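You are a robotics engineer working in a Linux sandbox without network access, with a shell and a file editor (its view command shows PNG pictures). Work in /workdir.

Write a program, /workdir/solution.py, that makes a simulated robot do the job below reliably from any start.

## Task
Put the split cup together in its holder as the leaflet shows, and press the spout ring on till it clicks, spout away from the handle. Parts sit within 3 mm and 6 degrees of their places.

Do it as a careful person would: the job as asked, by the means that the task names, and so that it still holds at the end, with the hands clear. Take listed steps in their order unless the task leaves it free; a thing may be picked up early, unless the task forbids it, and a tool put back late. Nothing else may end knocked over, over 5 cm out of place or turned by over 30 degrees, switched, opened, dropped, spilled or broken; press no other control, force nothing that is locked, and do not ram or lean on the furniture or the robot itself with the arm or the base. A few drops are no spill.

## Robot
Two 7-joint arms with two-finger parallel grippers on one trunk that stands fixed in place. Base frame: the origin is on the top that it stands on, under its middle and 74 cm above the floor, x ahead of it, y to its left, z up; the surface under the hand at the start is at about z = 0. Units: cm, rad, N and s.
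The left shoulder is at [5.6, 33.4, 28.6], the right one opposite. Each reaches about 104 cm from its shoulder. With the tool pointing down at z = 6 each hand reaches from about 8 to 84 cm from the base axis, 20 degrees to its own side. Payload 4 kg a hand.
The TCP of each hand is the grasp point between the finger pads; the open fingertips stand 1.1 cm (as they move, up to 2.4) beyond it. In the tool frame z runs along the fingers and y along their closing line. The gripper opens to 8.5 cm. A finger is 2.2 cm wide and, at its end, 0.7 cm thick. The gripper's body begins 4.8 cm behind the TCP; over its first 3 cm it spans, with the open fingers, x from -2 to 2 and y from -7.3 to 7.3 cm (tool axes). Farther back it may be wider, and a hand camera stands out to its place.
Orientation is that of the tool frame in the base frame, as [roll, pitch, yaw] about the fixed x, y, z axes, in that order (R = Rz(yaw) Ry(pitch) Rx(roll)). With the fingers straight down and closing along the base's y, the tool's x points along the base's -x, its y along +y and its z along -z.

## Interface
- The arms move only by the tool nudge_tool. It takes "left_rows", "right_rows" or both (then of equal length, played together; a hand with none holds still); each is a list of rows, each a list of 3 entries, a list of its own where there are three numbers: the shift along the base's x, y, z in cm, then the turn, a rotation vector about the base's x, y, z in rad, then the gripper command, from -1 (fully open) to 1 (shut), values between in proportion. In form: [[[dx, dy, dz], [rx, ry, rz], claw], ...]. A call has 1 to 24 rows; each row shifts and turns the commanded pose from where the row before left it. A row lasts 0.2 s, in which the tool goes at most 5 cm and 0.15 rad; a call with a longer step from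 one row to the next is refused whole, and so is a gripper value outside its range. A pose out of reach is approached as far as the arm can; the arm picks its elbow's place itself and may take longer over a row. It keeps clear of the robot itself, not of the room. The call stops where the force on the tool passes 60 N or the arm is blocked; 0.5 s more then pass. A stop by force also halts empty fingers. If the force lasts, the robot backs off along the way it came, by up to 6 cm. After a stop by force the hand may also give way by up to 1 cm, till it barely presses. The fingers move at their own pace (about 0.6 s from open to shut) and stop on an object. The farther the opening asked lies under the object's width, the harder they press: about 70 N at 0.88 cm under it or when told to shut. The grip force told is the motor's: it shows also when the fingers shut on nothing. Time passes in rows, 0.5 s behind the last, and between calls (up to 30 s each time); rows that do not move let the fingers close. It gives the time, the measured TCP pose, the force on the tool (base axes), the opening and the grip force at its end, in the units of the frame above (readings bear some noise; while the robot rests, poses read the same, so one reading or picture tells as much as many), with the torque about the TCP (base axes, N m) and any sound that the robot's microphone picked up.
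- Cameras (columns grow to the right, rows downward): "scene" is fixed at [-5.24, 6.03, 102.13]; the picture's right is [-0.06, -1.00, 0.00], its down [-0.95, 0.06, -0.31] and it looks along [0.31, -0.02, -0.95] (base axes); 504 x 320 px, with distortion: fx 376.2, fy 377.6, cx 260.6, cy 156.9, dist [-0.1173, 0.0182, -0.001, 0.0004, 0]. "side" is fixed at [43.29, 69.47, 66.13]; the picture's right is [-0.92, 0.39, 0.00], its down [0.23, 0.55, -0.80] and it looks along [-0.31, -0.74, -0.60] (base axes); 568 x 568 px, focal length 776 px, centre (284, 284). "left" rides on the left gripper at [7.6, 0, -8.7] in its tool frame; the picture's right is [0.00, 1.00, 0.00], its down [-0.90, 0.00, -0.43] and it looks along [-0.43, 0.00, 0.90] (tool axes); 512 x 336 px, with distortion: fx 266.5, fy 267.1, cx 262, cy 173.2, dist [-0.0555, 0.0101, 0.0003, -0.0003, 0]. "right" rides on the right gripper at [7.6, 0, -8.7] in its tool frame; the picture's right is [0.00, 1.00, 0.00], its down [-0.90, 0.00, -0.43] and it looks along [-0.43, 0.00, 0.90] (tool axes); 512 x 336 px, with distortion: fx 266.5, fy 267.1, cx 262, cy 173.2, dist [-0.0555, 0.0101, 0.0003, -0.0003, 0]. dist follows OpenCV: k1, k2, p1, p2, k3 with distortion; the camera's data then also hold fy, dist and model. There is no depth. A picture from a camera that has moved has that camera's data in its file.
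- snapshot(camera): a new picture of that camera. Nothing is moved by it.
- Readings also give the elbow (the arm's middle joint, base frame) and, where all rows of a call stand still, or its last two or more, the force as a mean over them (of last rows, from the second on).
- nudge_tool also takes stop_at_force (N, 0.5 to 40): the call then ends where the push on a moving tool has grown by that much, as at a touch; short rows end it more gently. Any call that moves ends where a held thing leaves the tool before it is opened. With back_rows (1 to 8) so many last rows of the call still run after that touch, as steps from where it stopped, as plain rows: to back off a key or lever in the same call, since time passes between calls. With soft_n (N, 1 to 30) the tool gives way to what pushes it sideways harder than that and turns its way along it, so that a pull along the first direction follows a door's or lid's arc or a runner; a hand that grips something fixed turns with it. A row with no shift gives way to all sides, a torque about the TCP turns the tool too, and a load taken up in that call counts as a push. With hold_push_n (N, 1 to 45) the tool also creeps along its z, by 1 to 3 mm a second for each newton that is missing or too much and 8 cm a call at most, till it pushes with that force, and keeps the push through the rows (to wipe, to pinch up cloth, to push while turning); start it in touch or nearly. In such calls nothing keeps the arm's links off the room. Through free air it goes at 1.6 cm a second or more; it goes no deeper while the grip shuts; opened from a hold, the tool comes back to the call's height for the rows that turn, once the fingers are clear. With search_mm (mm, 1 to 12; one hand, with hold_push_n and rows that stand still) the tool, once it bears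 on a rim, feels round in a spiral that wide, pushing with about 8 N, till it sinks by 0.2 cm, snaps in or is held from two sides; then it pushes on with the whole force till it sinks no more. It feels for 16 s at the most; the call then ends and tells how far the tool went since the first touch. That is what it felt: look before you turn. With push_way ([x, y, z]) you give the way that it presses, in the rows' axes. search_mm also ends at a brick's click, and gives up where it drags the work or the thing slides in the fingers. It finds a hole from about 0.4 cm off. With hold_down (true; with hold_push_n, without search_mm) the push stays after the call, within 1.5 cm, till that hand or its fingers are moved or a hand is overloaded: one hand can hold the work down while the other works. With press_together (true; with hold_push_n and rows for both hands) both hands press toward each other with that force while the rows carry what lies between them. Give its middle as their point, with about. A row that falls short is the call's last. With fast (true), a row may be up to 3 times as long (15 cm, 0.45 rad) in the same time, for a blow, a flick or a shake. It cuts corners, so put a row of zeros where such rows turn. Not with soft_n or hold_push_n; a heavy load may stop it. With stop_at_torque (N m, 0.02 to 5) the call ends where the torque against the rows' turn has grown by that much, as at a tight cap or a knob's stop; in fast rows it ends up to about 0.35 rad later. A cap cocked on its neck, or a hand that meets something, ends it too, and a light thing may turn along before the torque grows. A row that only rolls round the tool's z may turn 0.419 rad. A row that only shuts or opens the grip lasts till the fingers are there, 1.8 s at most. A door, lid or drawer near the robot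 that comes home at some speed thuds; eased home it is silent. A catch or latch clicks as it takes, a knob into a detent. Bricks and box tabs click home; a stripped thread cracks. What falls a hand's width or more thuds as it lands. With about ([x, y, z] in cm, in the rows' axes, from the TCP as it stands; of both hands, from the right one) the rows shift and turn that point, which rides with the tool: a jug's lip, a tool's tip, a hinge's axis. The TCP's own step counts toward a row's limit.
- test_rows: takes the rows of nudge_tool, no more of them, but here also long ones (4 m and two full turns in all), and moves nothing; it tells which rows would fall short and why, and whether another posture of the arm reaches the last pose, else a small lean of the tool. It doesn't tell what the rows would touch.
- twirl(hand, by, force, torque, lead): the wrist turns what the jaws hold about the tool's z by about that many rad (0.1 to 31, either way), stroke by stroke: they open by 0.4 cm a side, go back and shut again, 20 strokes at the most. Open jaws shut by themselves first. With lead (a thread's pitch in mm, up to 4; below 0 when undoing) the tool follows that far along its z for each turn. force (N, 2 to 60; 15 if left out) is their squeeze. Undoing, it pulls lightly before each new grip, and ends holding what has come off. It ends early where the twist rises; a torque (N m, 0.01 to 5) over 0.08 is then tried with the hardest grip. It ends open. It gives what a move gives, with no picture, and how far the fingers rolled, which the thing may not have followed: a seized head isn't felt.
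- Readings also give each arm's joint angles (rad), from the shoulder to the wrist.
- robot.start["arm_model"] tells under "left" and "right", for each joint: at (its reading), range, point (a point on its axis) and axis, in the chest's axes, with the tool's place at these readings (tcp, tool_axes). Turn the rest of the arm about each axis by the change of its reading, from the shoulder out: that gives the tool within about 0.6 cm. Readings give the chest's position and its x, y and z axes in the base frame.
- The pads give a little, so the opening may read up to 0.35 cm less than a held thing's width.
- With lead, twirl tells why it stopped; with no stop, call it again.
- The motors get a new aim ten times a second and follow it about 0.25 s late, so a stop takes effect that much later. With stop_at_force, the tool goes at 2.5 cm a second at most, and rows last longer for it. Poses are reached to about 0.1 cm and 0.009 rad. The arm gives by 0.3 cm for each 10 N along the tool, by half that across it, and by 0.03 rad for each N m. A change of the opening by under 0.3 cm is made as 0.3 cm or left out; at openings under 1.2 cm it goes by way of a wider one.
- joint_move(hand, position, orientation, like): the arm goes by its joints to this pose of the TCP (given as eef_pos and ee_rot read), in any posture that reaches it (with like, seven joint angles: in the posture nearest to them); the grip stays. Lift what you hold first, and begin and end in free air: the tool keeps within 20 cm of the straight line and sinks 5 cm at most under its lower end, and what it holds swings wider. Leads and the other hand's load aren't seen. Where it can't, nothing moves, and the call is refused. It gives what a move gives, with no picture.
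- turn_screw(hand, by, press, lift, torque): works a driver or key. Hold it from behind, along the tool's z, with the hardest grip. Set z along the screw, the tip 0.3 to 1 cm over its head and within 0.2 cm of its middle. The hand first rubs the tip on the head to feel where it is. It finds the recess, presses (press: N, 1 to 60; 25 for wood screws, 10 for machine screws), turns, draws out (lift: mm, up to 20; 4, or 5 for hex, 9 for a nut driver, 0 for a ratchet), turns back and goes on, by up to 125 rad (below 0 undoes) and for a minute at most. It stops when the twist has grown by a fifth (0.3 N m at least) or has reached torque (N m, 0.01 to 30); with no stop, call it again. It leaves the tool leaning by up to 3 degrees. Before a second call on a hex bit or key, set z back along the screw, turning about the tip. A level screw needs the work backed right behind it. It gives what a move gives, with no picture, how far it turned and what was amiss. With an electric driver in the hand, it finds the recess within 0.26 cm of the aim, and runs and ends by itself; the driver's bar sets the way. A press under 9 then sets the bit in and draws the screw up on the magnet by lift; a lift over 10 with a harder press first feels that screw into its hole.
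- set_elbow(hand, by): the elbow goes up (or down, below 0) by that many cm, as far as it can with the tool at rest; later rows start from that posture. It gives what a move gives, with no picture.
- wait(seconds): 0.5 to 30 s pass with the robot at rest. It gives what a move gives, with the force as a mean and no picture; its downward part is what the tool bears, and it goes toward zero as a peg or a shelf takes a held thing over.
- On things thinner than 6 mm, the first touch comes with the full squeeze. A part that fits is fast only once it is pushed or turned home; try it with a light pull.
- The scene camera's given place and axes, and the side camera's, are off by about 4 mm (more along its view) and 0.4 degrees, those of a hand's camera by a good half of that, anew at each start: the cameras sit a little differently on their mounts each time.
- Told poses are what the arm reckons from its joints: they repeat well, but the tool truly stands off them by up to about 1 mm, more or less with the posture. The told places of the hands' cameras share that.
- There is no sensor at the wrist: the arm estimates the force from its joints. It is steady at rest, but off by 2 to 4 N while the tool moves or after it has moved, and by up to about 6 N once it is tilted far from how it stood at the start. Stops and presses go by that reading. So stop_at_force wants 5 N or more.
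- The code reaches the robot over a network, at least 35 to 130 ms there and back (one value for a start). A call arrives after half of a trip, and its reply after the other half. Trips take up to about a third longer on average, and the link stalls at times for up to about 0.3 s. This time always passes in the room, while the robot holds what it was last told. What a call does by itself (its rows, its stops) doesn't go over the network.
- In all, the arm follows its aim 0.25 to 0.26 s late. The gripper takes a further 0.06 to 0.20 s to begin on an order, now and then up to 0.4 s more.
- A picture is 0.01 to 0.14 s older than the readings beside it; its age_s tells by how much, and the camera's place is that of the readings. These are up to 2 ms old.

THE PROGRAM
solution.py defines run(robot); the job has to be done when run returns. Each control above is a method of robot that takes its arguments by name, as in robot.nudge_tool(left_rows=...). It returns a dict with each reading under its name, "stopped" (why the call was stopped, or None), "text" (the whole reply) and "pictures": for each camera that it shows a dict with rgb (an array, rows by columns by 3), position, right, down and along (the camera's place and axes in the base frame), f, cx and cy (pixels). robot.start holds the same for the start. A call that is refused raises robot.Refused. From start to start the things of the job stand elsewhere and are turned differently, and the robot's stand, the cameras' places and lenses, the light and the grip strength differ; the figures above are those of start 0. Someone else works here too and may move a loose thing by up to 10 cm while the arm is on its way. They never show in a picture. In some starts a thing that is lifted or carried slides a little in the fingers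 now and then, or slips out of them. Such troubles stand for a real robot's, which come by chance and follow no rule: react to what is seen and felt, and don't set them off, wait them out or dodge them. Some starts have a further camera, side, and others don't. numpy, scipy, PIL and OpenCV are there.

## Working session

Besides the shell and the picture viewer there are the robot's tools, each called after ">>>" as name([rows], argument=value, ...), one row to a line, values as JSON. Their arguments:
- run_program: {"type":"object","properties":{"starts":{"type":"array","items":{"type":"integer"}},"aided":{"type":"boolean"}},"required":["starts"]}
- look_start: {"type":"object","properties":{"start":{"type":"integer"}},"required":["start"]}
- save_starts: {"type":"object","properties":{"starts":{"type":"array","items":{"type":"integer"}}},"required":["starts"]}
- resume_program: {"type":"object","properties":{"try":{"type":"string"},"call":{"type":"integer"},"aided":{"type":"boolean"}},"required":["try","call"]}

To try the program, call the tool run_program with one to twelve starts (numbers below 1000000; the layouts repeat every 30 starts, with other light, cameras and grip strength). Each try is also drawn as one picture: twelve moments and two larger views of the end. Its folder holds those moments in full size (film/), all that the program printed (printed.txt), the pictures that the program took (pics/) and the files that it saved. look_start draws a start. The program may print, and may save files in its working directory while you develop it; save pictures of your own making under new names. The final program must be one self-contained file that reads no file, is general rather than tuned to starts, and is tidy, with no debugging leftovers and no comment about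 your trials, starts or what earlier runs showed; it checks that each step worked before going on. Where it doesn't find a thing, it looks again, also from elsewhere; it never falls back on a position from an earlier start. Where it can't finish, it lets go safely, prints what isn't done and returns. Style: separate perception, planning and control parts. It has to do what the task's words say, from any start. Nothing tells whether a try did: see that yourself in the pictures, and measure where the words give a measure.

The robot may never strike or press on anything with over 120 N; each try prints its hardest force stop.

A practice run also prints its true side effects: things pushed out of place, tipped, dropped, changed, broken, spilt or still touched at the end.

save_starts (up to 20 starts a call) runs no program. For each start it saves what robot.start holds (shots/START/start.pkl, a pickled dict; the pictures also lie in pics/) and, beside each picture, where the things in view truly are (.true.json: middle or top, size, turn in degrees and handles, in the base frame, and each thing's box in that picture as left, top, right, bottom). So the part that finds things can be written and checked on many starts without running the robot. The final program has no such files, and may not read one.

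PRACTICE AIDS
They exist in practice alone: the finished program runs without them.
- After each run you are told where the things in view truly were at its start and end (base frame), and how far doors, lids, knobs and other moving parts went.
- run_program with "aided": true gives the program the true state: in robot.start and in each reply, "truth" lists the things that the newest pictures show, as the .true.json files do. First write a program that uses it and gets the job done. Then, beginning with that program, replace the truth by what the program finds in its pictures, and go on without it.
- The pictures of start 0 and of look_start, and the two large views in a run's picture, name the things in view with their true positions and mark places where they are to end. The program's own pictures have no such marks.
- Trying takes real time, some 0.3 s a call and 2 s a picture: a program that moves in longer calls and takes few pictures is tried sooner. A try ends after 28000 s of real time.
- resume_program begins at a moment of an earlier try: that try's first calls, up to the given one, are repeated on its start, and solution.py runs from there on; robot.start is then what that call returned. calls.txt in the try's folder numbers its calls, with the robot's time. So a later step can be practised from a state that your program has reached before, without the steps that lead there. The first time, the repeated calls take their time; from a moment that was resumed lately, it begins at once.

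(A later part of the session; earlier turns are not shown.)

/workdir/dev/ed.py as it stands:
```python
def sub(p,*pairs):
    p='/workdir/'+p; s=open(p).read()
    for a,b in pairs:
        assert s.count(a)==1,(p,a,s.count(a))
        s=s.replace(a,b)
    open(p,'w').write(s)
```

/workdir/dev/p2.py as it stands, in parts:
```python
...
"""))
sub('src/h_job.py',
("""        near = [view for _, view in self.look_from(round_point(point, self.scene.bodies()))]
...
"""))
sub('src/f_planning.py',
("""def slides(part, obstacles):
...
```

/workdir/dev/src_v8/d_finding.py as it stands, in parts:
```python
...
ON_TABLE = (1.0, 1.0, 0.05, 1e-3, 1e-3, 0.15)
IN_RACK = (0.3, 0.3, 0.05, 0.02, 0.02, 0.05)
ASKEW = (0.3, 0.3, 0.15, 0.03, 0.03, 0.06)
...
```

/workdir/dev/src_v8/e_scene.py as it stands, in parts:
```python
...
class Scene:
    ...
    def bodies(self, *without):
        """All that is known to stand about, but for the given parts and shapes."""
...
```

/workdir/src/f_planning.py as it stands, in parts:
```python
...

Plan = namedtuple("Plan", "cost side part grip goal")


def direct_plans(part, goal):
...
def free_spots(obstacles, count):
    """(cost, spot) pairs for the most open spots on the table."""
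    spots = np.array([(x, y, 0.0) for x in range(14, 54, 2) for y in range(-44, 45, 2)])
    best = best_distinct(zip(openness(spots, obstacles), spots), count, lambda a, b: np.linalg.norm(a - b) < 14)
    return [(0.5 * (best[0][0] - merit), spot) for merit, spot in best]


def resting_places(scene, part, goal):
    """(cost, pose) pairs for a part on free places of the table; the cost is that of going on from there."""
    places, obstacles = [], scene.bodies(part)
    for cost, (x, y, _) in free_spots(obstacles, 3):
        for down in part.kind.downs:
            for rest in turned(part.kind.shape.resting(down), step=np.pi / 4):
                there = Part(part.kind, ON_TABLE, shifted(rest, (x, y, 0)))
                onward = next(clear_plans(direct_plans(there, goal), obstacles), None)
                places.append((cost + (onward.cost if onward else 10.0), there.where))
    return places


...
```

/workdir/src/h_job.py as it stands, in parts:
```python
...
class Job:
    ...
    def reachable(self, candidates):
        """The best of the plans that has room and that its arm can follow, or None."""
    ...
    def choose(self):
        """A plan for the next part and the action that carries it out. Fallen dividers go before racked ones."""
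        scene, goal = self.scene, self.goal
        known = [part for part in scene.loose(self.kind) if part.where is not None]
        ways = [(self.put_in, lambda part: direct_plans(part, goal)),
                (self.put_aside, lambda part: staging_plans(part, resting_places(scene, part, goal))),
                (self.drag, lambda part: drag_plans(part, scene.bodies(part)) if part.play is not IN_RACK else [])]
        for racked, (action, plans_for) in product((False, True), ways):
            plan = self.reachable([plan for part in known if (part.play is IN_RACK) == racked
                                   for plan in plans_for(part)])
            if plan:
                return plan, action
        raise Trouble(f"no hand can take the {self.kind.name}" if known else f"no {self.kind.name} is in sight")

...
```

```bash
cd /workdir; cat > /tmp/p.py <<'E'
from ed import sub
sub('src/f_planning.py',
('''    """(cost, pose) pairs for a part on free places of the table; the cost is that of going on from there."""
    places, obstacles = [], scene.bodies(part)
    for cost, (x, y, _) in free_spots(obstacles, 3):
''','''    """(cost, pose) pairs for a part on free places of the table; the cost is that of going on from there.
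    Less open places are added as long as there is no way on from any."""
    places, obstacles = [], scene.bodies(part)
    for n, (cost, (x, y, _)) in enumerate(free_spots(obstacles, 9)):
        if n >= 3 and min(cost for cost, _ in places) < DEAD_END:
            break
'''),
('''(onward.cost if onward else 10.0)''','''(onward.cost if onward else DEAD_END)'''),
('''Plan = namedtuple("Plan", "cost side part grip goal")
''','''Plan = namedtuple("Plan", "cost side part grip goal")
DEAD_END = 12.0
'''))
sub('src/h_job.py',
('''        """A plan for the next part and the action that carries it out. Fallen dividers go before racked ones."""
''','''        """A plan for the next part and the action that carries it out. Of two like dividers, one that lies
        askew may be in the way and goes first; one that lies flat goes last, into the groove with more room."""
'''),
('''        for racked, (action, plans_for) in product((False, True), ways):
            plan = self.reachable([plan for part in known if (part.play is IN_RACK) == racked
                                   for plan in plans_for(part)])
''','''        for play, (action, plans_for) in product((ASKEW, IN_RACK, ON_TABLE), ways):
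            plan = self.reachable([plan for part in known if part.play is play for plan in plans_for(part)])
'''))
E
PYTHONPATH=dev python3 /tmp/p.py; grep -n "ASKEW\|IN_CUP\|IN_RACK =\|ON_TABLE =" src/*.py | cut -c1-190; dev/lg.sh 037_start212 200 | grep -E "PLAN|TROUBLE|FOUND|FALLEN|STOPPED|GRIP|DROP|FOLLOW" | tail -75
```

```text
src/d_finding.py:8:ON_TABLE = (1.0, 1.0, 0.05, 1e-3, 1e-3, 0.15)
src/d_finding.py:9:IN_RACK = (0.3, 0.3, 0.05, 0.02, 0.02, 0.05)
src/d_finding.py:10:ASKEW = (0.3, 0.3, 0.15, 0.03, 0.03, 0.06)
src/d_finding.py:11:IN_CUP = (0.1, 0.1, 0.1, 0.004, 0.004, 0.03)
src/e_scene.py:25:        self.where, self.play, self.placed = None, ASKEW, False
src/e_scene.py:75:        fits = [] if goal is None else [(*fit_part(kind, views, goal, IN_CUP, others), ASKEW)]
src/e_scene.py:80:            frame, play = (frame, ASKEW) if rest is None else (rest, ON_TABLE)
src/e_scene.py:129:        merit, seen = fit_part(RING, [view], frame, IN_CUP, self.bodies(ring, CUP))
src/h_job.py:153:        for play, (action, plans_for) in product((ASKEW, IN_RACK, ON_TABLE), ways):
FOLLOW pink divider [0.78] [  41.29  -31.23    0.14 -101.15   41.41  101.14] was [  41.24  -31.19    0.14 -101.03   41.55  101.01]
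GRIP [ 0.38  0.05  0.96 -0.08  0.17  0.12] 2.4 [-1.   0.4  7.6]
FOUND pink divider 0.89 [18.31  5.04  1.06 -0.03 -0.11 -0.21] askew
PLAN right 0.76 blue divider [10.65 19.83  0.61 -0.13  0.    5.31] grip 2.4 4.2 0.0 tilt 0.4 0.4 to [22.9  5.   5.8]
FOLLOW blue divider [0.92] [10.99 19.79  0.62 -0.33  0.2   4.37] was [10.65 19.83  0.61 -0.13  0.    5.31]
FOLLOW blue divider [0.9] [10.97 19.82  0.61 -0.03 -0.02  5.24] was [10.99 19.79  0.62 -0.33  0.2   4.37]
GRIP [-0.05 -0.   -0.06 -0.17 -0.02 -0.25] 2.4 [-1.2 -0.8  1.1]
PLAN right 1.21 blue divider [ 7.45 19.54  0.61 -0.06  0.05  6.41] grip 2.4 4.2 0.0 tilt 0.4 0.4 to [16.9  5.   5.8]
FOLLOW blue divider [0.85] [ 7.73 19.51  0.63 -0.04  0.1   5.41] was [ 7.45 19.54  0.61 -0.06  0.05  6.41]
FOLLOW blue divider [0.81] [ 7.77 19.5   0.61  0.02  0.08  5.25] was [ 7.73 19.51  0.63 -0.04  0.1   5.41]
GRIP [-0.05 -0.02  0.03 -0.03  0.31 -0.23] 2.4 [-0.4 -1.9  0. ]
PLAN right 2.58 handle [   8.14    0.18    0.15    0.01   -0.   -169.11] grip 4.38 6.2 0.0 tilt 0.4 0.4 to [ 38.  -28.    2.4]
FOLLOW handle [0.95] [   8.04   -0.05    0.15    0.01   -0.   -170.39] was [   8.14    0.18    0.15    0.01   -0.   -169.11]
FOLLOW handle [0.25] [   7.95   -0.02    0.15    0.01   -0.   -170.05] was [   8.04   -0.05    0.15    0.01   -0.   -170.39]
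TROUBLE the handle is not where it was
FALLEN handle [362, 362]
FOUND handle 0.66 [   7.9    -0.08    4.84 -179.39  -14.78   -0.01] flat
PLAN left 0.18 handle [   7.9    -0.08    4.84 -179.39  -14.78   -0.01] grip 0.0 0.0 0.0 tilt 0.45 0.45 to [  7.9 -12.1   2.4]
FOLLOW handle [0.92] [   7.99    0.07    4.88 -179.28  -16.02   -0.01] was [   7.9    -0.08    4.84 -179.39  -14.78   -0.01]
FOLLOW handle [0.83] [   7.94    0.01    4.91 -179.22  -16.73   -0.01] was [   7.99    0.07    4.88 -179.28  -16.02   -0.01]
FALLEN handle [259, 259]
FOUND handle 0.74 [   7.87  -11.7    -0.01   -0.      0.   -171.47] flat
PLAN left 0.25 handle [   7.87  -11.7    -0.01   -0.      0.   -171.47] grip 1.45 4.0 0.0 tilt 0.0 0.0 to [19.9 -2.3  5.2]
FOLLOW handle [0.78] [   7.87  -11.76    0.01   -0.01   -0.   -170.54] was [   7.87  -11.7    -0.01   -0.      0.   -171.47]
FOLLOW handle [0.57] [   7.87  -11.7     0.05   -0.01   -0.   -170.08] was [   7.87  -11.76    0.01   -0.01   -0.   -170.54]
WILLDROP 21
GRIP [-0.03 -0.07  0.1   0.03  0.11  0.14] 1.48 [0.2 0.8 1.4]
TROUBLE DROPPED
FALLEN handle [433, 448]
FOUND handle 0.61 [ 20.34 -15.94   0.97  36.24  86.19 -47.05] flat
PLAN left 7.13 handle [ 20.34 -15.94   0.97  36.24  86.19 -47.05] grip 4.8 6.6 0.8 tilt 0.13 0.85 to [ 37.6 -27.6   2.5]
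FOLLOW handle [0.82] [ 20.22 -15.95   0.95  36.17  86.21 -46.98] was [ 20.34 -15.94   0.97  36.24  86.19 -47.05]
FOLLOW handle [0.83] [ 20.24 -15.96   0.95  36.14  86.22 -46.95] was [ 20.22 -15.95   0.95  36.17  86.21 -46.98]
GRIP [-0.08  0.06  0.72 -0.15  0.02 -0.47] 4.8 [0.1 1.9 3.9]
FALLEN handle [504, 504]
FOUND handle 0.89 [ 36.33 -27.21   1.04 103.27 -46.09 108.36] flat
PLAN right 5.62 handle [ 36.33 -27.21   1.04 103.27 -46.09 108.36] grip 4.38 6.18 0.9 tilt 0.42 0.85 to [34.  37.9  2.6]
FOLLOW handle [0.87] [ 36.35 -27.18   1.06 103.1  -46.27 108.21] was [ 36.33 -27.21   1.04 103.27 -46.09 108.36]
FOLLOW handle [0.83] [ 36.37 -27.2    1.05 103.3  -46.05 108.38] was [ 36.35 -27.18   1.06 103.1  -46.27 108.21]
GRIP [ 0.    0.03  0.67 -0.01  0.2   0.01] 4.48 [-1.2 -3.5  5.4]
TROUBLE the right hand was stopped: stopped in row 6 (right hand): the held thing left the tool; the commanded pose is now the measured one
FALLEN handle [813, 813]
FOUND handle 0.79 [ 36.48 -26.64   0.95 103.94 -45.4  108.93] flat
PLAN left 7.09 handle [ 36.48 -26.64   0.95 103.94 -45.4  108.93] grip 4.8 6.6 0.9 tilt 0.27 0.85 to [ 37.8 -27.5   2.7]
FOLLOW handle [0.87] [ 36.38 -26.57   0.96 104.08 -45.26 109.05] was [ 36.48 -26.64   0.95 103.94 -45.4  108.93]
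FOLLOW handle [0.84] [ 36.39 -26.53   0.94 103.99 -45.35 108.97] was [ 36.38 -26.57   0.96 104.08 -45.26 109.05]
GRIP [ 0.01  0.01  0.89 -0.05 -0.1   0.05] 4.8 [-0.1  1.6 -0.1]
FALLEN handle [389, 389]
FOUND handle 0.81 [ 38.25 -26.47   0.96  85.71 -61.78  92.96] flat
PLAN right 4.27 handle [ 38.25 -26.47   0.96  85.71 -61.78  92.96] grip 4.38 6.18 1.2 tilt 0.81 0.77 to [ 38.  -28.    2.4]
FOLLOW handle [0.88] [ 38.28 -26.42   0.96  85.37 -62.04  92.66] was [ 38.25 -26.47   0.96  85.71 -61.78  92.96]
FOLLOW handle [0.78] [ 38.22 -26.43   1.02  85.32 -62.07  92.61] was [ 38.28 -26.42   0.96  85.37 -62.04  92.66]
GRIP [ 0.18  0.05  1.04 -0.59 -0.11 -0.12] 4.44 [-1.  -1.2  4.2]
TROUBLE the right hand did not arrive: stopped in row 9 (right hand): the held thing left the tool; the commanded pose is now the measured one
FALLEN handle [32, 290]
FOUND handle 0.72 [ 44.98 -16.04   0.97  14.29 -89.89  25.75] flat
TROUBLE no hand can take the handle
PLAN right -3.66 handle [ 45.03 -16.19   0.91  13.68 -89.94  25.15] grip 0.0 0.0 0.0 tilt 0.45 0.45 to [ 42.9 -27.7   0.9]
FOLLOW handle [0.86] [ 45.11 -15.97   0.91  13.   -89.99  24.49] was [ 45.03 -16.19   0.91  13.68 -89.94  25.15]
FOLLOW handle [0.71] [ 45.08 -15.93   0.91  12.64 -90.01  24.13] was [ 45.11 -15.97   0.91  13.   -89.99  24.49]
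FALLEN handle [157, 157]
FOUND handle 0.51 [ 41.03 -18.91   2.12  55.57  87.29  87.28] flat
PLAN right -5.47 handle [ 41.03 -18.91   2.12  55.57  87.29  87.28] grip 0.0 0.0 0.0 tilt 0.45 0.45 to [ 40.5 -28.    2.1]
FOLLOW handle [0.59, 0.59] [ 41.11 -18.76   2.12  55.59  87.26  87.25] was [ 41.03 -18.91   2.12  55.57  87.29  87.28]
FOLLOW handle [0.16] [ 40.9  -19.05   2.12  55.74  87.09  87.09] was [ 41.11 -18.76   2.12  55.59  87.26  87.25]
TROUBLE the handle is not where it was
FALLEN handle [112, 180]
FOUND handle 0.66 [ 40.56 -17.82   1.44 -56.    79.19 -18.62] askew
PLAN right -4.71 handle [ 40.56 -17.82   1.44 -56.    79.19 -18.62] grip 0.0 0.0 0.0 tilt 0.45 0.45 to [ 42.8 -27.4   1.2]
FOLLOW handle [0.15] [ 40.68 -18.19   1.38 -56.6   78.35 -16.69] was [ 40.56 -17.82   1.44 -56.    79.19 -18.62]
TROUBLE the handle is not where it was
FALLEN handle [63, 242]
FOUND handle 0.68 [ 44.92 -15.92   0.93  14.34 -89.89  25.81] flat
TROUBLE no hand can take the handle
STOPPED Traceback (most recent call last):
```

```bash
cd /workdir; grep -h -A12 "PLAN.*handle.*grip 4.38" runs/0{2[89],3}*/log.txt | grep -E "^(PLAN|GRIP|TROUBLE)" | cut -c1-170 | head -60; grep -n "PLAN right -3.66" runs/037_start212/log.txt
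```

```text
PLAN right 7.16 handle [ 13.5  -16.91   0.95  64.83  75.12 -73.97] grip 4.38 6.18 0.9 tilt 0.42 0.85 to [ 43.9 -42.1   2.6]
PLAN right 2.09 handle [  21.98   -9.55    2.2   -24.76 -102.34   -8.94] grip 4.38 6.18 1.2 tilt 0.55 0.77 to [ 38.  -28.    2.4]
GRIP [-0.04  0.03  1.34  0.03  0.21 -0.08] 4.45 [-1.5  2.9  2. ]
PLAN left 4.55 handle [ 42.15 -14.74   0.77  -5.58 -89.89   6.04] grip 4.38 6.18 1.2 tilt 0.81 0.77 to [ 32.  -20.    2.4]
PLAN left 4.6 handle [ 41.22 -15.17   0.95  88.01 -59.98  95.  ] grip 4.38 6.18 1.2 tilt 0.81 0.77 to [36.  34.   2.4]
GRIP [-0.01 -0.07  0.57  0.29  0.12 -0.19] 4.44 [ 3.1  1.2 -2.7]
PLAN left 4.29 handle [ 34.94 -16.51   0.91  -0.99  90.17 -10.63] grip 4.38 6.18 1.2 tilt 0.81 0.77 to [ 48.  -32.    2.4]
PLAN left 5.8 handle [ 42.99 -13.31   1.   -16.28  88.55   4.72] grip 4.38 6.18 0.9 tilt 0.42 0.85 to [ 34.1 -25.9   2.6]
PLAN right 0.06 handle [ 6.24  8.95  0.02  0.   -0.   78.02] grip 4.38 6.2 0.0 tilt 0.0 0.0 to [ 50.  -18.    2.4]
GRIP [ 0.03  0.08  0.01  0.2  -0.12 -0.35] 4.39 [ 1.2 -0.6  0.5]
PLAN left 5.48 handle [ 42.74   0.75   0.97   2.72  90.27 -14.33] grip 4.38 6.18 0.9 tilt 0.42 0.85 to [44.  27.9  2.6]
GRIP [ 0.11 -0.08  0.64  0.12  0.19  0.07] 4.45 [-2.7  4.2  8.2]
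PLAN left 1.63 handle [  51.8   -19.      4.65 -171.13   -3.45   46.97] grip 4.38 6.18 1.2 tilt 0.24 0.77 to [36.  26.   2.4]
PLAN right 1.64 handle [  33.86   -4.95   12.16 -144.14   50.45   81.49] grip 4.38 6.18 1.2 tilt 0.27 0.77 to [24.  14.   2.4]
GRIP [ 0.03 -0.05  1.16  0.15  0.27  0.12] 4.45 [-3.8  0.3 -0.5]
PLAN right 4.35 handle [ 26.53  -8.43   0.9   33.56  86.86 -44.48] grip 4.38 6.18 1.2 tilt 0.81 0.77 to [ 48.  -34.    2.4]
PLAN left 4.16 handle [ 31.89 -24.25   0.96 -68.05  67.15  58.83] grip 4.38 6.18 1.2 tilt 0.81 0.77 to [ 32.  -20.    2.4]
GRIP [ 0.32  0.07  1.07 -0.38  0.05  0.38] 4.44 [-3.3  2.7  4.4]
PLAN right 4.31 handle [ 33.92 -27.43   0.93 -16.06 -88.59  -4.51] grip 4.38 6.18 1.2 tilt 0.81 0.77 to [38.  26.   2.4]
GRIP [-0.11 -0.07  1.04  0.12  0.25  0.13] 4.41 [-0.5  1.   6.3]
PLAN left 4.23 handle [  12.98  -23.3     0.91 -104.83  -29.25 -100.19] grip 4.38 6.18 1.2 tilt 0.81 0.77 to [44.  28.   2.4]
GRIP [ 0.32 -0.09  1.04  0.05 -0.13 -0.09] 4.44 [-2.4 -0.5  3.4]
PLAN right 5.56 handle [ 27.38  -8.49   0.94  13.9   89.92 -25.36] grip 4.38 6.18 0.9 tilt 0.42 0.85 to [34.  39.9  2.6]
PLAN right 2.6 handle [  8.09   2.04  -0.07   0.     0.01 177.51] grip 4.38 6.2 0.0 tilt 0.4 0.4 to [ 38.  -28.    2.4]
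GRIP [-0.04  0.04  0.03 -0.01  0.28 -0.2 ] 4.41 [1.6 2.4 0.5]
PLAN right 0.16 handle [ 12.87   0.73  -0.07   0.    -0.   178.96] grip 4.38 6.2 0.0 tilt 0.2 0.2 to [ 52.  -30.    2.4]
GRIP [-0.01  0.06  0.02  0.09  0.22  0.04] 4.4 [-3.  -0.3  0.2]
PLAN left 0.89 handle [ -1.63 -27.88  -0.01  -0.01   0.   154.42] grip 4.38 6.2 0.0 tilt 0.4 0.4 to [34.  40.   2.4]
TROUBLE the handle is not where it was
PLAN right 4.27 handle [ 51.43 -22.73   0.9   43.39 -84.12  53.87] grip 4.38 6.18 1.2 tilt 0.81 0.77 to [ 48.  -26.    2.4]
PLAN right 5.61 handle [ 33.9   -7.21   0.91  16.28  89.72 -27.7 ] grip 4.38 6.18 0.9 tilt 0.42 0.85 to [ 38.  -14.1   2.6]
GRIP [-0.04 -0.12  0.71  0.44  0.31 -0.05] 4.39 [ 0.  -0.6  2.7]
PLAN right 2.58 handle [   8.14    0.18    0.15    0.01   -0.   -169.11] grip 4.38 6.2 0.0 tilt 0.4 0.4 to [ 38.  -28.    2.4]
TROUBLE the handle is not where it was
PLAN right 5.62 handle [ 36.33 -27.21   1.04 103.27 -46.09 108.36] grip 4.38 6.18 0.9 tilt 0.42 0.85 to [34.  37.9  2.6]
PLAN right 4.27 handle [ 38.25 -26.47   0.96  85.71 -61.78  92.96] grip 4.38 6.18 1.2 tilt 0.81 0.77 to [ 38.  -28.    2.4]
GRIP [ 0.18  0.05  1.04 -0.59 -0.11 -0.12] 4.44 [-1.  -1.2  4.2]
PLAN left 5.7 handle [ 37.11 -16.33   0.88 -27.41  86.15  16.07] grip 4.38 6.18 0.9 tilt 0.42 0.85 to [ 32.  -19.9   2.6]
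GRIP [-0.04 -0.03  0.62 -0.58 -0.21  0.06] 4.45 [-1.2  1.7  6.4]
PLAN right 4.7 handle [ 44.83 -26.78   1.   -52.29  76.62  41.98] grip 4.38 6.18 1.2 tilt 0.81 0.77 to [ 44.  -26.    2.4]
PLAN left 5.7 handle [  43.71   12.61    0.97  111.4    37.04 -115.25] grip 4.38 6.18 0.9 tilt 0.42 0.85 to [44.  27.9  2.6]
PLAN left 4.02 handle [ 36.35  10.89   1.02 -85.82 -52.29 -78.37] grip 4.38 6.18 1.2 tilt 0.81 0.77 to [44.  28.   2.4]
PLAN right 4.3 handle [  4.96 -25.29   0.89 -31.5   84.98  20.29] grip 4.38 6.18 1.2 tilt 0.81 0.77 to [ 48.  -26.    2.4]
GRIP [-0.14  0.18  1.01  0.3  -0.02 -0.12] 4.45 [-2.2  0.9  7.1]
781:PLAN right -3.66 handle [ 45.03 -16.19   0.91  13.68 -89.94  25.15] grip 0.0 0.0 0.0 tilt 0.45 0.45 to [ 42.9 -27.7   0.9]
```

```bash
cd /workdir; n=$(grep -n "PLAN right -3.66" runs/037_start212/log.txt | cut -d: -f1); sed -n "$((n-3)),$((n+42))p" runs/037_start212/log.txt | cut -c1-260
```

```text
SCENE [('yellow divider', array([19.92,  5.  , -0.16])), ('pink divider', array([18.42,  5.  , -0.16])), ('pink divider', array([21.42,  4.99, -0.16])), ('blue divider', array([16.92,  5.01, -0.16])), ('blue divider', array([22.92,  4.99, -0.16])), ('handle', 
   #783 t1432.5 left n4 d[11.   6.7  0. ] g-1.00  -> [35.07, 14.56, 38.03] [3.135, 0.004, 0.007] F[-0.2, -0.2, -1.0] T[-0.11, 0.0, -0.14] w8.52 q[0.1, 0.1, -0.5, 1.5, 0.0, 1.5, -0.6] e[10, 33, 70] 
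   #784 t1435.9 left JOINTMOVE -> [35.03, 41.93, 38.01] [3.141, 0.004, 0.004] q[-0.4, -0.0, -0.0, 1.6, -0.0, 1.5, 0.3] e[5, 33, 71] []
PLAN right -3.66 handle [ 45.03 -16.19   0.91  13.68 -89.94  25.15] grip 0.0 0.0 0.0 tilt 0.45 0.45 to [ 42.9 -27.7   0.9]
   #787 t1437.4 right n1 d[0. 0. 0.] g1.00  -> [34.98, -42.0, 37.97] [-3.14, 0.002, 0.0] F[1.8, -0.7, -0.1] T[0.04, 0.27, 0.02] w0.0 q[-0.5, -0.0, -0.2, 1.6, -0.0, 1.5, 0.3] e[5, -33, 71] 
   #789 t1440.8 right n14 d[ 7.9  17.41 -3.88] g1.00  -> [42.91, -24.58, 34.09] [3.142, 0.445, -1.574] F[-0.5, -3.4, -0.6] T[0.37, 0.11, 0.03] w0.0 q[-0.3, 0.2, -0.2, 1.7, -0.4, 1.4, -1.4] e[13, -36, 70] 
   #790 t1442.3 right n4 d[  0.     0.   -15.54] g1.00  -> [42.89, -24.58, 18.63] [-3.142, 0.445, -1.571] F[0.6, -2.1, -0.6] T[0.18, 0.15, 0.16] w0.0 q[-0.3, 0.4, -0.2, 2.0, -0.5, 0.9, -1.2] e[20, -38, 68] 
   #791 t1443.0 right n1 d[ 0.    0.   -3.88] g1.00  -> [42.9, -24.58, 14.68] [3.136, 0.448, -1.571] F[0.5, -1.2, -0.2] T[0.11, 0.29, 0.12] w0.0 q[-0.3, 0.4, -0.2, 2.0, -0.5, 0.8, -1.1] e[23, -39, 67] 
   #792 snapshot {'camera': 'right'} pic 138
FOLLOW handle [0.86] [ 45.11 -15.97   0.91  13.   -89.99  24.49] was [ 45.03 -16.19   0.91  13.68 -89.94  25.15]
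   #793 t1446.4 right n7 d[-0.01  3.08 -5.85] g1.00 {'stop_at_force': 12} -> [42.88, -21.52, 8.83] [3.136, 0.447, -1.59] F[-0.3, -1.3, 0.0] T[-0.05, 0.06, 0.09] w0.0 q[-0.3, 0.6, -0.3, 2.1, -0.6, 0.6, -1.1] e[28, -39, 64] 
   #794 snapshot {'camera': 'right'} pic 139
FOLLOW handle [0.71] [ 45.08 -15.93   0.91  12.64 -90.01  24.13] was [ 45.11 -15.97   0.91  13.   -89.99  24.49]
   #795 t1448.7 right n4 d[-0.04  1.59 -3.15] g1.00 {'stop_at_force': 12} -> [42.86, -19.91, 5.63] [3.135, 0.447, -1.599] F[0.2, -0.3, 1.5] T[-0.04, 0.1, -0.03] w0.0 q[-0.2, 0.7, -0.3, 2.1, -0.6, 0.5, -1.0] e[31, -40, 62] 
   #796 t1452.2 right n20 d[ 0.  0. -2.] g1.00 {'stop_at_force': 6} -> [42.91, -19.91, 4.63] [3.136, 0.447, -1.598] F[0.7, -3.5, 2.0] T[0.28, 0.05, 0.07] w0.0 q[-0.2, 0.7, -0.3, 2.1, -0.6, 0.4, -1.0] e[32, -40, 61] ["stopped in row 15 (right hand): the force o
   #797 t1457.2 right n22 d[ -0.05 -10.76   0.  ] g1.00 {'hold_push_n': 7, 'push_way': [0, 0, -1]} -> [42.92, -30.43, 2.65] [3.136, 0.456, -1.595] F[0.7, 4.6, 8.5] T[-0.02, 0.13, -0.04] w0.0 q[-0.5, 0.8, -0.3, 2.1, -0.5, 0.5, -0.8] e[31, -47, 60] 
   #798 t1458.5 right SETELBOW -> [42.91, -30.49, 2.62] [3.138, 0.454, -1.595] q[-0.4, 0.7, -0.1, 2.1, -0.7, 0.6, -0.6] e[32, -43, 60] ['right hand out of reach, approached as far as the arm can: row 1']
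   #799 t1461.0 right n10 d[0. 0. 8.] g1.00  -> [42.91, -30.65, 10.4] [3.136, 0.447, -1.599] F[-0.6, -1.9, 1.8] T[-0.08, -0.11, -0.12] w0.0 q[-0.3, 0.5, -0.0, 2.0, -0.6, 0.8, -0.8] e[26, -40, 65] 
   #800 t1462.4 right n1 d[0. 0. 0.] g-1.00  -> [42.9, -30.64, 10.38] [3.136, 0.447, -1.597] F[-0.6, -1.9, 1.7] T[-0.07, -0.11, -0.12] w8.52 q[-0.3, 0.5, -0.0, 2.0, -0.6, 0.8, -0.8] e[26, -40, 65] 
   #802 t1463.8 right n4 d[ 0.67 -0.06 11.38] g-1.00  -> [43.58, -30.7, 21.8] [3.14, 0.368, -1.499] F[0.4, -1.3, 0.0] T[0.13, -0.07, 0.0] w8.52 q[-0.2, 0.3, 0.0, 1.8, -0.4, 1.1, -1.1] e[19, -36, 68] 
   #803 t1466.1 right n5 d[ 3.33 -0.28  0.  ] g-1.00  -> [46.86, -31.1, 21.72] [-3.14, -0.007, -1.04] F[1.4, -1.1, 0.3] T[-0.03, 0.15, 0.03] w8.52 q[0.1, 0.3, 0.0, 1.8, 0.0, 1.0, -1.1] e[20, -33, 68] 
   #804 snapshot {'camera': 'right'} pic 140
   #806 t1471.1 right n18 d[-3.99  7.17  0.28] g-1.00  -> [42.99, -23.87, 22.0] [3.138, -0.004, 1.063] F[0.0, 0.8, 0.0] T[-0.22, 0.04, -0.2] w8.52 q[-0.1, 0.3, -0.4, 1.8, 0.1, 1.0, 0.7] e[18, -35, 69] 
   #807 snapshot {'camera': 'right'} pic 141
   #809 t1474.2 right n12 d[-6.6   4.52  0.  ] g-1.00  -> [36.34, -19.31, 22.0] [3.136, 0.0, 2.541] F[0.2, -1.6, -0.5] T[0.38, -0.12, 0.04] w8.52 q[-0.3, 0.3, -0.8, 2.0, 0.2, 1.0, 1.9] e[16, -36, 69] 
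   #810 snapshot {'camera': 'right'} pic 142
LOOKS 3 of 3
FALLEN handle [157, 157]
FOUND handle 0.51 [ 41.03 -18.91   2.12  55.57  87.29  87.28] flat
PLAN right -5.47 handle [ 41.03 -18.91   2.12  55.57  87.29  87.28] grip 0.0 0.0 0.0 tilt 0.45 0.45 to [ 40.5 -28.    2.1]
   #813 t1483.4 right n1 d[0. 0. 0.] g1.00  -> [36.37, -19.32, 22.0] [3.136, 0.0, 2.538] F[0.2, -1.5, -0.4] T[0.36, -0.13, 0.04] w0.0 q[-0.3, 0.3, -0.8, 2.0, 0.2, 1.0, 1.9] e[16, -36, 69] 
   #815 t1485.5 right n7 d[ 5.4  -3.05  0.  ] g1.00  -> [41.85, -22.48, 22.06] [-3.14, -0.349, 1.779] F[0.0, -1.4, 0.7] T[0.05, 0.2, -0.08] w0.0 q[-0.5, 0.4, -0.7, 1.9, -0.1, 1.0, 1.7] e[19, -41, 68] 
   #816 t1486.8 right n4 d[ 1.54 -0.87 -5.26] g1.00  -> [43.39, -23.28, 16.76] [-3.14, -0.452, 1.569] F[-1.4, -1.3, -1.0] T[0.18, -0.05, -0.16] w0.0 q[-0.6, 0.5, -0.7, 2.0, -0.2, 0.8, 1.7] e[22, -44, 66] 
   #817 t1488.0 right SETELBOW -> [43.36, -23.29, 16.8] [3.142, -0.45, 1.569] q[-0.5, 0.4, -0.5, 2.0, -0.3, 0.8, 1.8] e[22, -42, 67] ['right hand out of reach, approached as far as the arm can: row 1']
   #818 snapshot {'camera': 'right'} pic 143
FOLLOW handle [0.59, 0.59] [ 41.11 -18.76   2.12  55.59  87.26  87.25] was [ 41.03 -18.91   2.12  55.57  87.29  87.28]
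   #819 t1491.9 right n7 d[ 0.08  2.98 -5.85] g1.00 {'stop_at_force': 12} -> [43.36, -20.22, 10.89] [-3.14, -0.45, 1.569] F[1.0, -1.8, 0.9] T[0.12, 0.06, 0.04] w0.0 q[-0.4, 0.6, -0.5, 2.1, -0.3, 0.6, 1.8] e[27, -42, 64] 
   #820 snapshot {'camera': 'right'} pic 144
FOLLOW handle [0.16] [ 40.9  -19.05   2.12  55.74  87.09  87.09] was [ 41.11 -18.76   2.12  55.59  87.26  87.25]
TROUBLE the handle is not where it was
   #821 t1495.2 right n13 d[ 0.  0. 10.] g1.00  -> [43.44, -20.26, 21.0] [3.14, -0.448, 1.569] F[-1.5, -0.3, -0.2] T[-0.18, -0.35, -0.17] w0.0 q[-0.4, 0.4, -0.5, 1.9, -0.4, 0.9, 1.7] e[19, -39, 68] 
   #822 t1496.5 right n1 d[0. 0. 0.] g-1.00  -> [43.43, -20.25, 20.88] [3.14, -0.448, 1.571] F[0.7, -1.4, 0.6] T[0.09, 0.03, 0.18] w8.52 q[-0.4, 0.4, -0.5, 1.9, -0.4, 0.9, 1.7] e[19, -39, 68] 
   #824 t1497.9 right n4 d[ 0.    0.   13.69] g-1.00  -> [43.36, -20.31, 34.67] [3.138, -0.447, 1.571] F[0.3, -3.2, -1.7] T[0.22, 0.29, -0.01] w8.52 q[-0.4, 0.2, -0.5, 1.6, -0.4, 1.3, 1.6] e[13, -37, 70] 
   #825 t1500.1 right n8 d[-4.84 -3.26  3.42] g-1.00  -> [38.58, -23.61, 38.05] [3.138, -0.325, 0.691] F[0.5, -2.4, -1.2] T[0.3, 0.12, 0.18] w8.52 q[-0.5, -0.2, -0.5, 1.8, -0.3, 1.2, 0.7] e[0, -30, 70] 
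   #826 t1504.2 right n18 d[-12.45  -8.39   0.  ] g-1.00  -> [26.17, -31.95, 37.95] [3.14, 0.004, -1.573] F[0.7, -2.5, -0.1] T[0.43, 0.2, 0.0] w8.52 q[-1.2, -0.4, -0.7, 1.8, -0.3, 1.6, -1.1] e[-2, -17, 67] 
   #827 snapshot {'camera': 'right'} pic 145
```

```bash
cd /workdir; cat dev/mont.py | head -20; ls runs/037_start212/pics | grep -E "^(138|139|14[0-4])" | grep png; cat src/d_finding.py | sed -n 150,329p
```

```text
import sys
from PIL import Image, ImageDraw
def mont(files,out,cols=2,scale=1.5,rot=False):
    ims=[Image.open(f).convert('RGB') for f in files]
    w=int(max(i.width for i in ims)*scale); h=int(max(i.height for i in ims)*scale)
    W=Image.new('RGB',(w*cols,h*((len(ims)+cols-1)//cols)))
    for k,(im,f) in enumerate(zip(ims,files)):
        im=im.resize((int(im.width*scale),int(im.height*scale)),Image.LANCZOS)
        ImageDraw.Draw(im).text((3,3),'/'.join(f.split('/')[-3:]),fill=(255,0,0))
        W.paste(im,((k%cols)*w,(k//cols)*h))
    W.save(out)
if __name__=='__main__':
    mont(sys.argv[4:],sys.argv[1],int(sys.argv[2]),float(sys.argv[3]))
142_scene.png


def fit_part(kind, views, frame, spread, others):
    """The share of a part's edges that the views show near this pose, and its exact pose."""
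    model = Outline(kind.shape, kind.colour, others)
    merit, frame = fit_pose([model], views, frame, spread, (8, 5, 3, 2, 2))
    if kind is RING:
        merit, frame = fit_pose([model], views, spout_aligned(views, frame, others), spread, (4, 3, 2))
    return merit, frame


def find_cup(views, others):
    """The cup's pose: its holder gives the place, the block under its rail the direction."""
    found = []
    for _, holder in find_resting(views, HOLDER, "wood", turned(np.eye(4), np.pi / 2), others):
        models = [Outline(HOLDER, "wood", others + [Body(CUP, holder)]), Rim()]
        fits = [fit_pose(models, [view], holder, (1, 1, 0.3, 1e-4, 1e-4, 0.15)) for view in views]
        found.append((np.mean(sorted(merit for merit, _ in fits)[-2:]), holder))
    merit, holder = max(found, key=lambda pair: pair[0], default=(0, None))
    if merit < 0.5:
        return None

    def wood_at_block(cup):
        points = apply(cup, [(x, -5.95, RAIL_FOOT) for x in (-0.7, 0, 0.7)])
        shares = [sample(view.colour("wood"), view.project(points)[None]).mean() for view in views
                  if view.inside(view.project(points)).all()
                  and view.unhidden(points, [Body(CUP_WALL, cup)]).all()]
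        return np.mean(shares) if shares else 0.5

    return min((holder @ quarter for quarter in turned(np.eye(4), step=np.pi / 2)), key=wood_at_block)


def find_rack(views, others):
    found = find_resting(views, RACK, "wood", turned(np.eye(4), np.pi), others)
    return found[0][1] if found and found[0][0] > 0.3 else None


def find_racked(views, rack, kind):
    """(merit, pose) pairs for dividers of this kind in the rack's slots, the best first."""
    model = Outline(kind.shape, kind.colour, [Body(RACK, rack)])
    spread = (0.2, 0.2, 0.03, 0.01, 0.01, 0.02)
    fits = [fit_pose([model], views, rack @ pose((x, 0, RACK_FLOOR)), spread, (4, 2)) for x in RACK_SLOTS]
    return sorted(fits, key=lambda pair: -pair[0])


def calibrate(views, cup, others):
    """From views round the cup: the cup's pose and the camera's mount, or None if they do not fit."""
    models = [Outline(HOLDER, "wood", others + [Body(CUP, cup)]), Rim(others)]
    items = [(model, view) for view in views for model in models]

    def place(x):
        moved, mount = cup @ upright(*x[:3]), pose(x[3:6], x[6:])
        return [(moved, view.told @ mount) for _, view in items]

    fit = Fit(items, place, (1, 1, 0.1, 0.25, 0.25, 0.35, 0.005, 0.005, 0.005), (12, 8, 5, 3, 2, 2))
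    if np.sum(fit.support[::2] > 0.6) < 2:
        return None
    return fit.places[0][0], pose(fit.x[3:6], fit.x[6:])


# --- Finding a part that has fallen and may lie any way round. -------------------------

CELL = 0.45


def traces(views, colour, others, near=None):
    """Points on the table where a colour shows that no known thing accounts for, the clear and near first."""
    sightings = []
    for view in views:
        pixels = np.argwhere(view.colour(colour) > 0.5)[:, ::-1]
        if len(pixels) == 0:
            continue
        points, depths = view.on_level(pixels, 0)
        known = [body for body in others if body.colour == colour or body.shape is LEAFLET]
        keep = on_table(points)
        if near is not None:
            keep |= np.linalg.norm((points - near)[:, :2], axis=1) < 10
        keep[keep] = view.unhidden(points[keep], known)
        areas = np.zeros(view.image.shape[:2], np.float32)
        areas[tuple(pixels[keep].T[::-1])] = (depths[keep] / view.focal[0]) ** 2
        solid = cv2.morphologyEx((areas > 0).astype(np.uint8), cv2.MORPH_OPEN, np.ones((4, 4)))
        count, labels, stats, middles = cv2.connectedComponentsWithStats(solid)
        for n in range(1, count):
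            patch = areas[labels == n]
            compact = min(1.0, 4 * len(patch) / stats[n, 2:4].max() ** 2)
            sightings.append((view.on_level(middles[n], 2.0)[0][0], min(patch.sum() * compact, 30)))
    found = []
    while sightings:
        points, weights = map(np.array, zip(*sightings))
        close = np.linalg.norm(points[:, None] - points, axis=2) < 5
        remoteness = 0 if near is None else np.linalg.norm((points - near)[:, :2], axis=1) / 20
        group = close[np.argmax(close @ weights ** 2 / (1 + remoteness ** 2) ** 2)]
        if weights[group].max() > 2:
            found.append(np.average(points[group], 0, weights[group] ** 2))
        sightings = [sighting for sighting, used in zip(sightings, group) if not used]
    return found


def colour_field(views, colour, corner, counts, others):
    """For each cell of a grid, how well the views that see it agree that it has the colour."""
    points = corner + CELL * np.indices(counts).reshape(3, -1).T
    agree, looks = np.full(len(points), 0.3), np.full(len(points), 0.5)
    for view in views:
        pixels = view.project(points)
        seen = view.inside(pixels)
        seen[seen] = view.unhidden(points[seen], others, colour)
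        agree[seen] += map_coordinates(view.colour(colour), pixels[seen].T[::-1], order=1)
        looks += seen
    for body in others:
        unseen = np.flatnonzero((looks < 1) & (agree > 0))
        agree[unseen] *= body.shape.distance(apply(inverse(body.frame), points[unseen])) > 0.25
    return ((agree / looks) ** 3 * (points[:, 2] > -0.3)).reshape(counts)


def search_field(field, corner, shape):
    """(merit, pose) pairs for a shape in a colour field: the best of many random poses, improved."""
    random = np.random.default_rng(0)
    cloud = random.uniform(shape.low - 0.9, shape.high + 0.9, (5000, 3))
    distance = shape.distance(cloud)
    inner, outer = cloud[distance < 0][:70], cloud[(distance > 0.5) & (distance < 0.9)][:70]
    probes = np.vstack([inner, outer]) - shape.middle
    weights = np.concatenate([np.full(len(inner), 1 / len(inner)), np.full(len(outer), -0.6 / len(outer))])

    def merits(grid, middles, turns):
        cells = (middles[:, :, None] + turns.as_matrix() @ probes.T - corner[:, None]) / CELL
        return map_coordinates(grid, cells.transpose(1, 0, 2), order=1) @ weights

    odds = gaussian_filter(field ** 2, 0.3 * shape.radius / CELL).ravel() ** 2 + 1e-12
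    cells = np.unravel_index(random.choice(len(odds), 20000, p=odds / odds.sum()), field.shape)
    middles, turns = corner + CELL * np.transpose(cells), Rotation.from_quat(random.normal(size=(20000, 4)))
    soft = gaussian_filter(field, 1.0)
    best = np.argsort(-merits(soft, middles, turns))[:200]
    for stride in np.geomspace(0.9, 0.12, 16):
        parents = np.repeat(best, 14)
        strides = stride * (np.arange(len(parents)) % 14 > 0)[:, None]
        middles = middles[parents] + 0.6 * strides * random.normal(size=(len(parents), 3))
        turns = Rotation.from_rotvec(strides / shape.radius * random.normal(size=(len(parents), 3))) * turns[parents]
        rated = merits(soft if stride > 0.5 else field, middles, turns)
        best = rated.reshape(-1, 14).argmax(1) + 14 * np.arange(len(best))
    return [(rated[n], pose(middles[n], turns[n].as_rotvec()) @ pose(-shape.middle)) for n in best]


def find_fallen(views, kind, point, others):
    """The visible pose that best fits the views for a part near a point; a poor fit is shaken and fitted anew."""
    half = kind.shape.radius + 4.5
    corner = np.array([point[0] - half, point[1] - half, -CELL])
    counts = (np.array([2 * half, 2 * half, 16]) / CELL).astype(int)
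    found = search_field(colour_field(views, kind.colour, corner, counts, others), corner, kind.shape)
    guesses = best_distinct(found, 8, lambda a, b: kind.apart(a, b) < 1.5)
    items = [(Outline(kind.shape, kind.colour, others), view) for view in views]
    spread, middle = np.repeat([0.6, 0.15], 3), pose(kind.shape.middle)

    def moved(frame, change):
        return frame @ nudged(middle, change) @ inverse(middle)

    def refined(guess):
        return Fit(items, lambda x: [(moved(guess, x), view.camera) for view in views], spread, (8, 6, 4, 3, 2))

    def merit(fit):
        return fit.expected.sum() > 40, fit.count.sum() - 0.4 * fit.expected.sum()

    best = max((refined(guess) for _, guess in guesses), key=merit)
    first = merit(best)  # DEV
    shakes = spread * np.random.default_rng(0).normal(size=(26, 6))
    shakes[:12:2, 3] += np.pi / 2 * np.array([1, 2, 3, 1, 2, 3])
    for shake in shakes:
        if best.count.sum() < 0.65 * best.expected.sum():
            best = max(best, refined(moved(best.places[0][0], shake)), key=merit)
    log("FALLEN", kind.name, [round(first[1]), round(merit(best)[1])])  # DEV
    return best.places[0][0]


def settled(kind, frame):
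    """The pose set down flat on the table, or None if it is far from any way of resting there."""
    for down in kind.downs:
        turn = turn_onto(frame[:3, :3] @ unit(down), -UP)
        if np.linalg.norm(turn) < 0.1 and kind.shape.underside(frame) < 0.5:
            middle = pose(apply(frame, kind.shape.middle))
            return kind.shape.raised(middle @ pose(turn=turn) @ inverse(middle) @ frame, 0)
    return None
```

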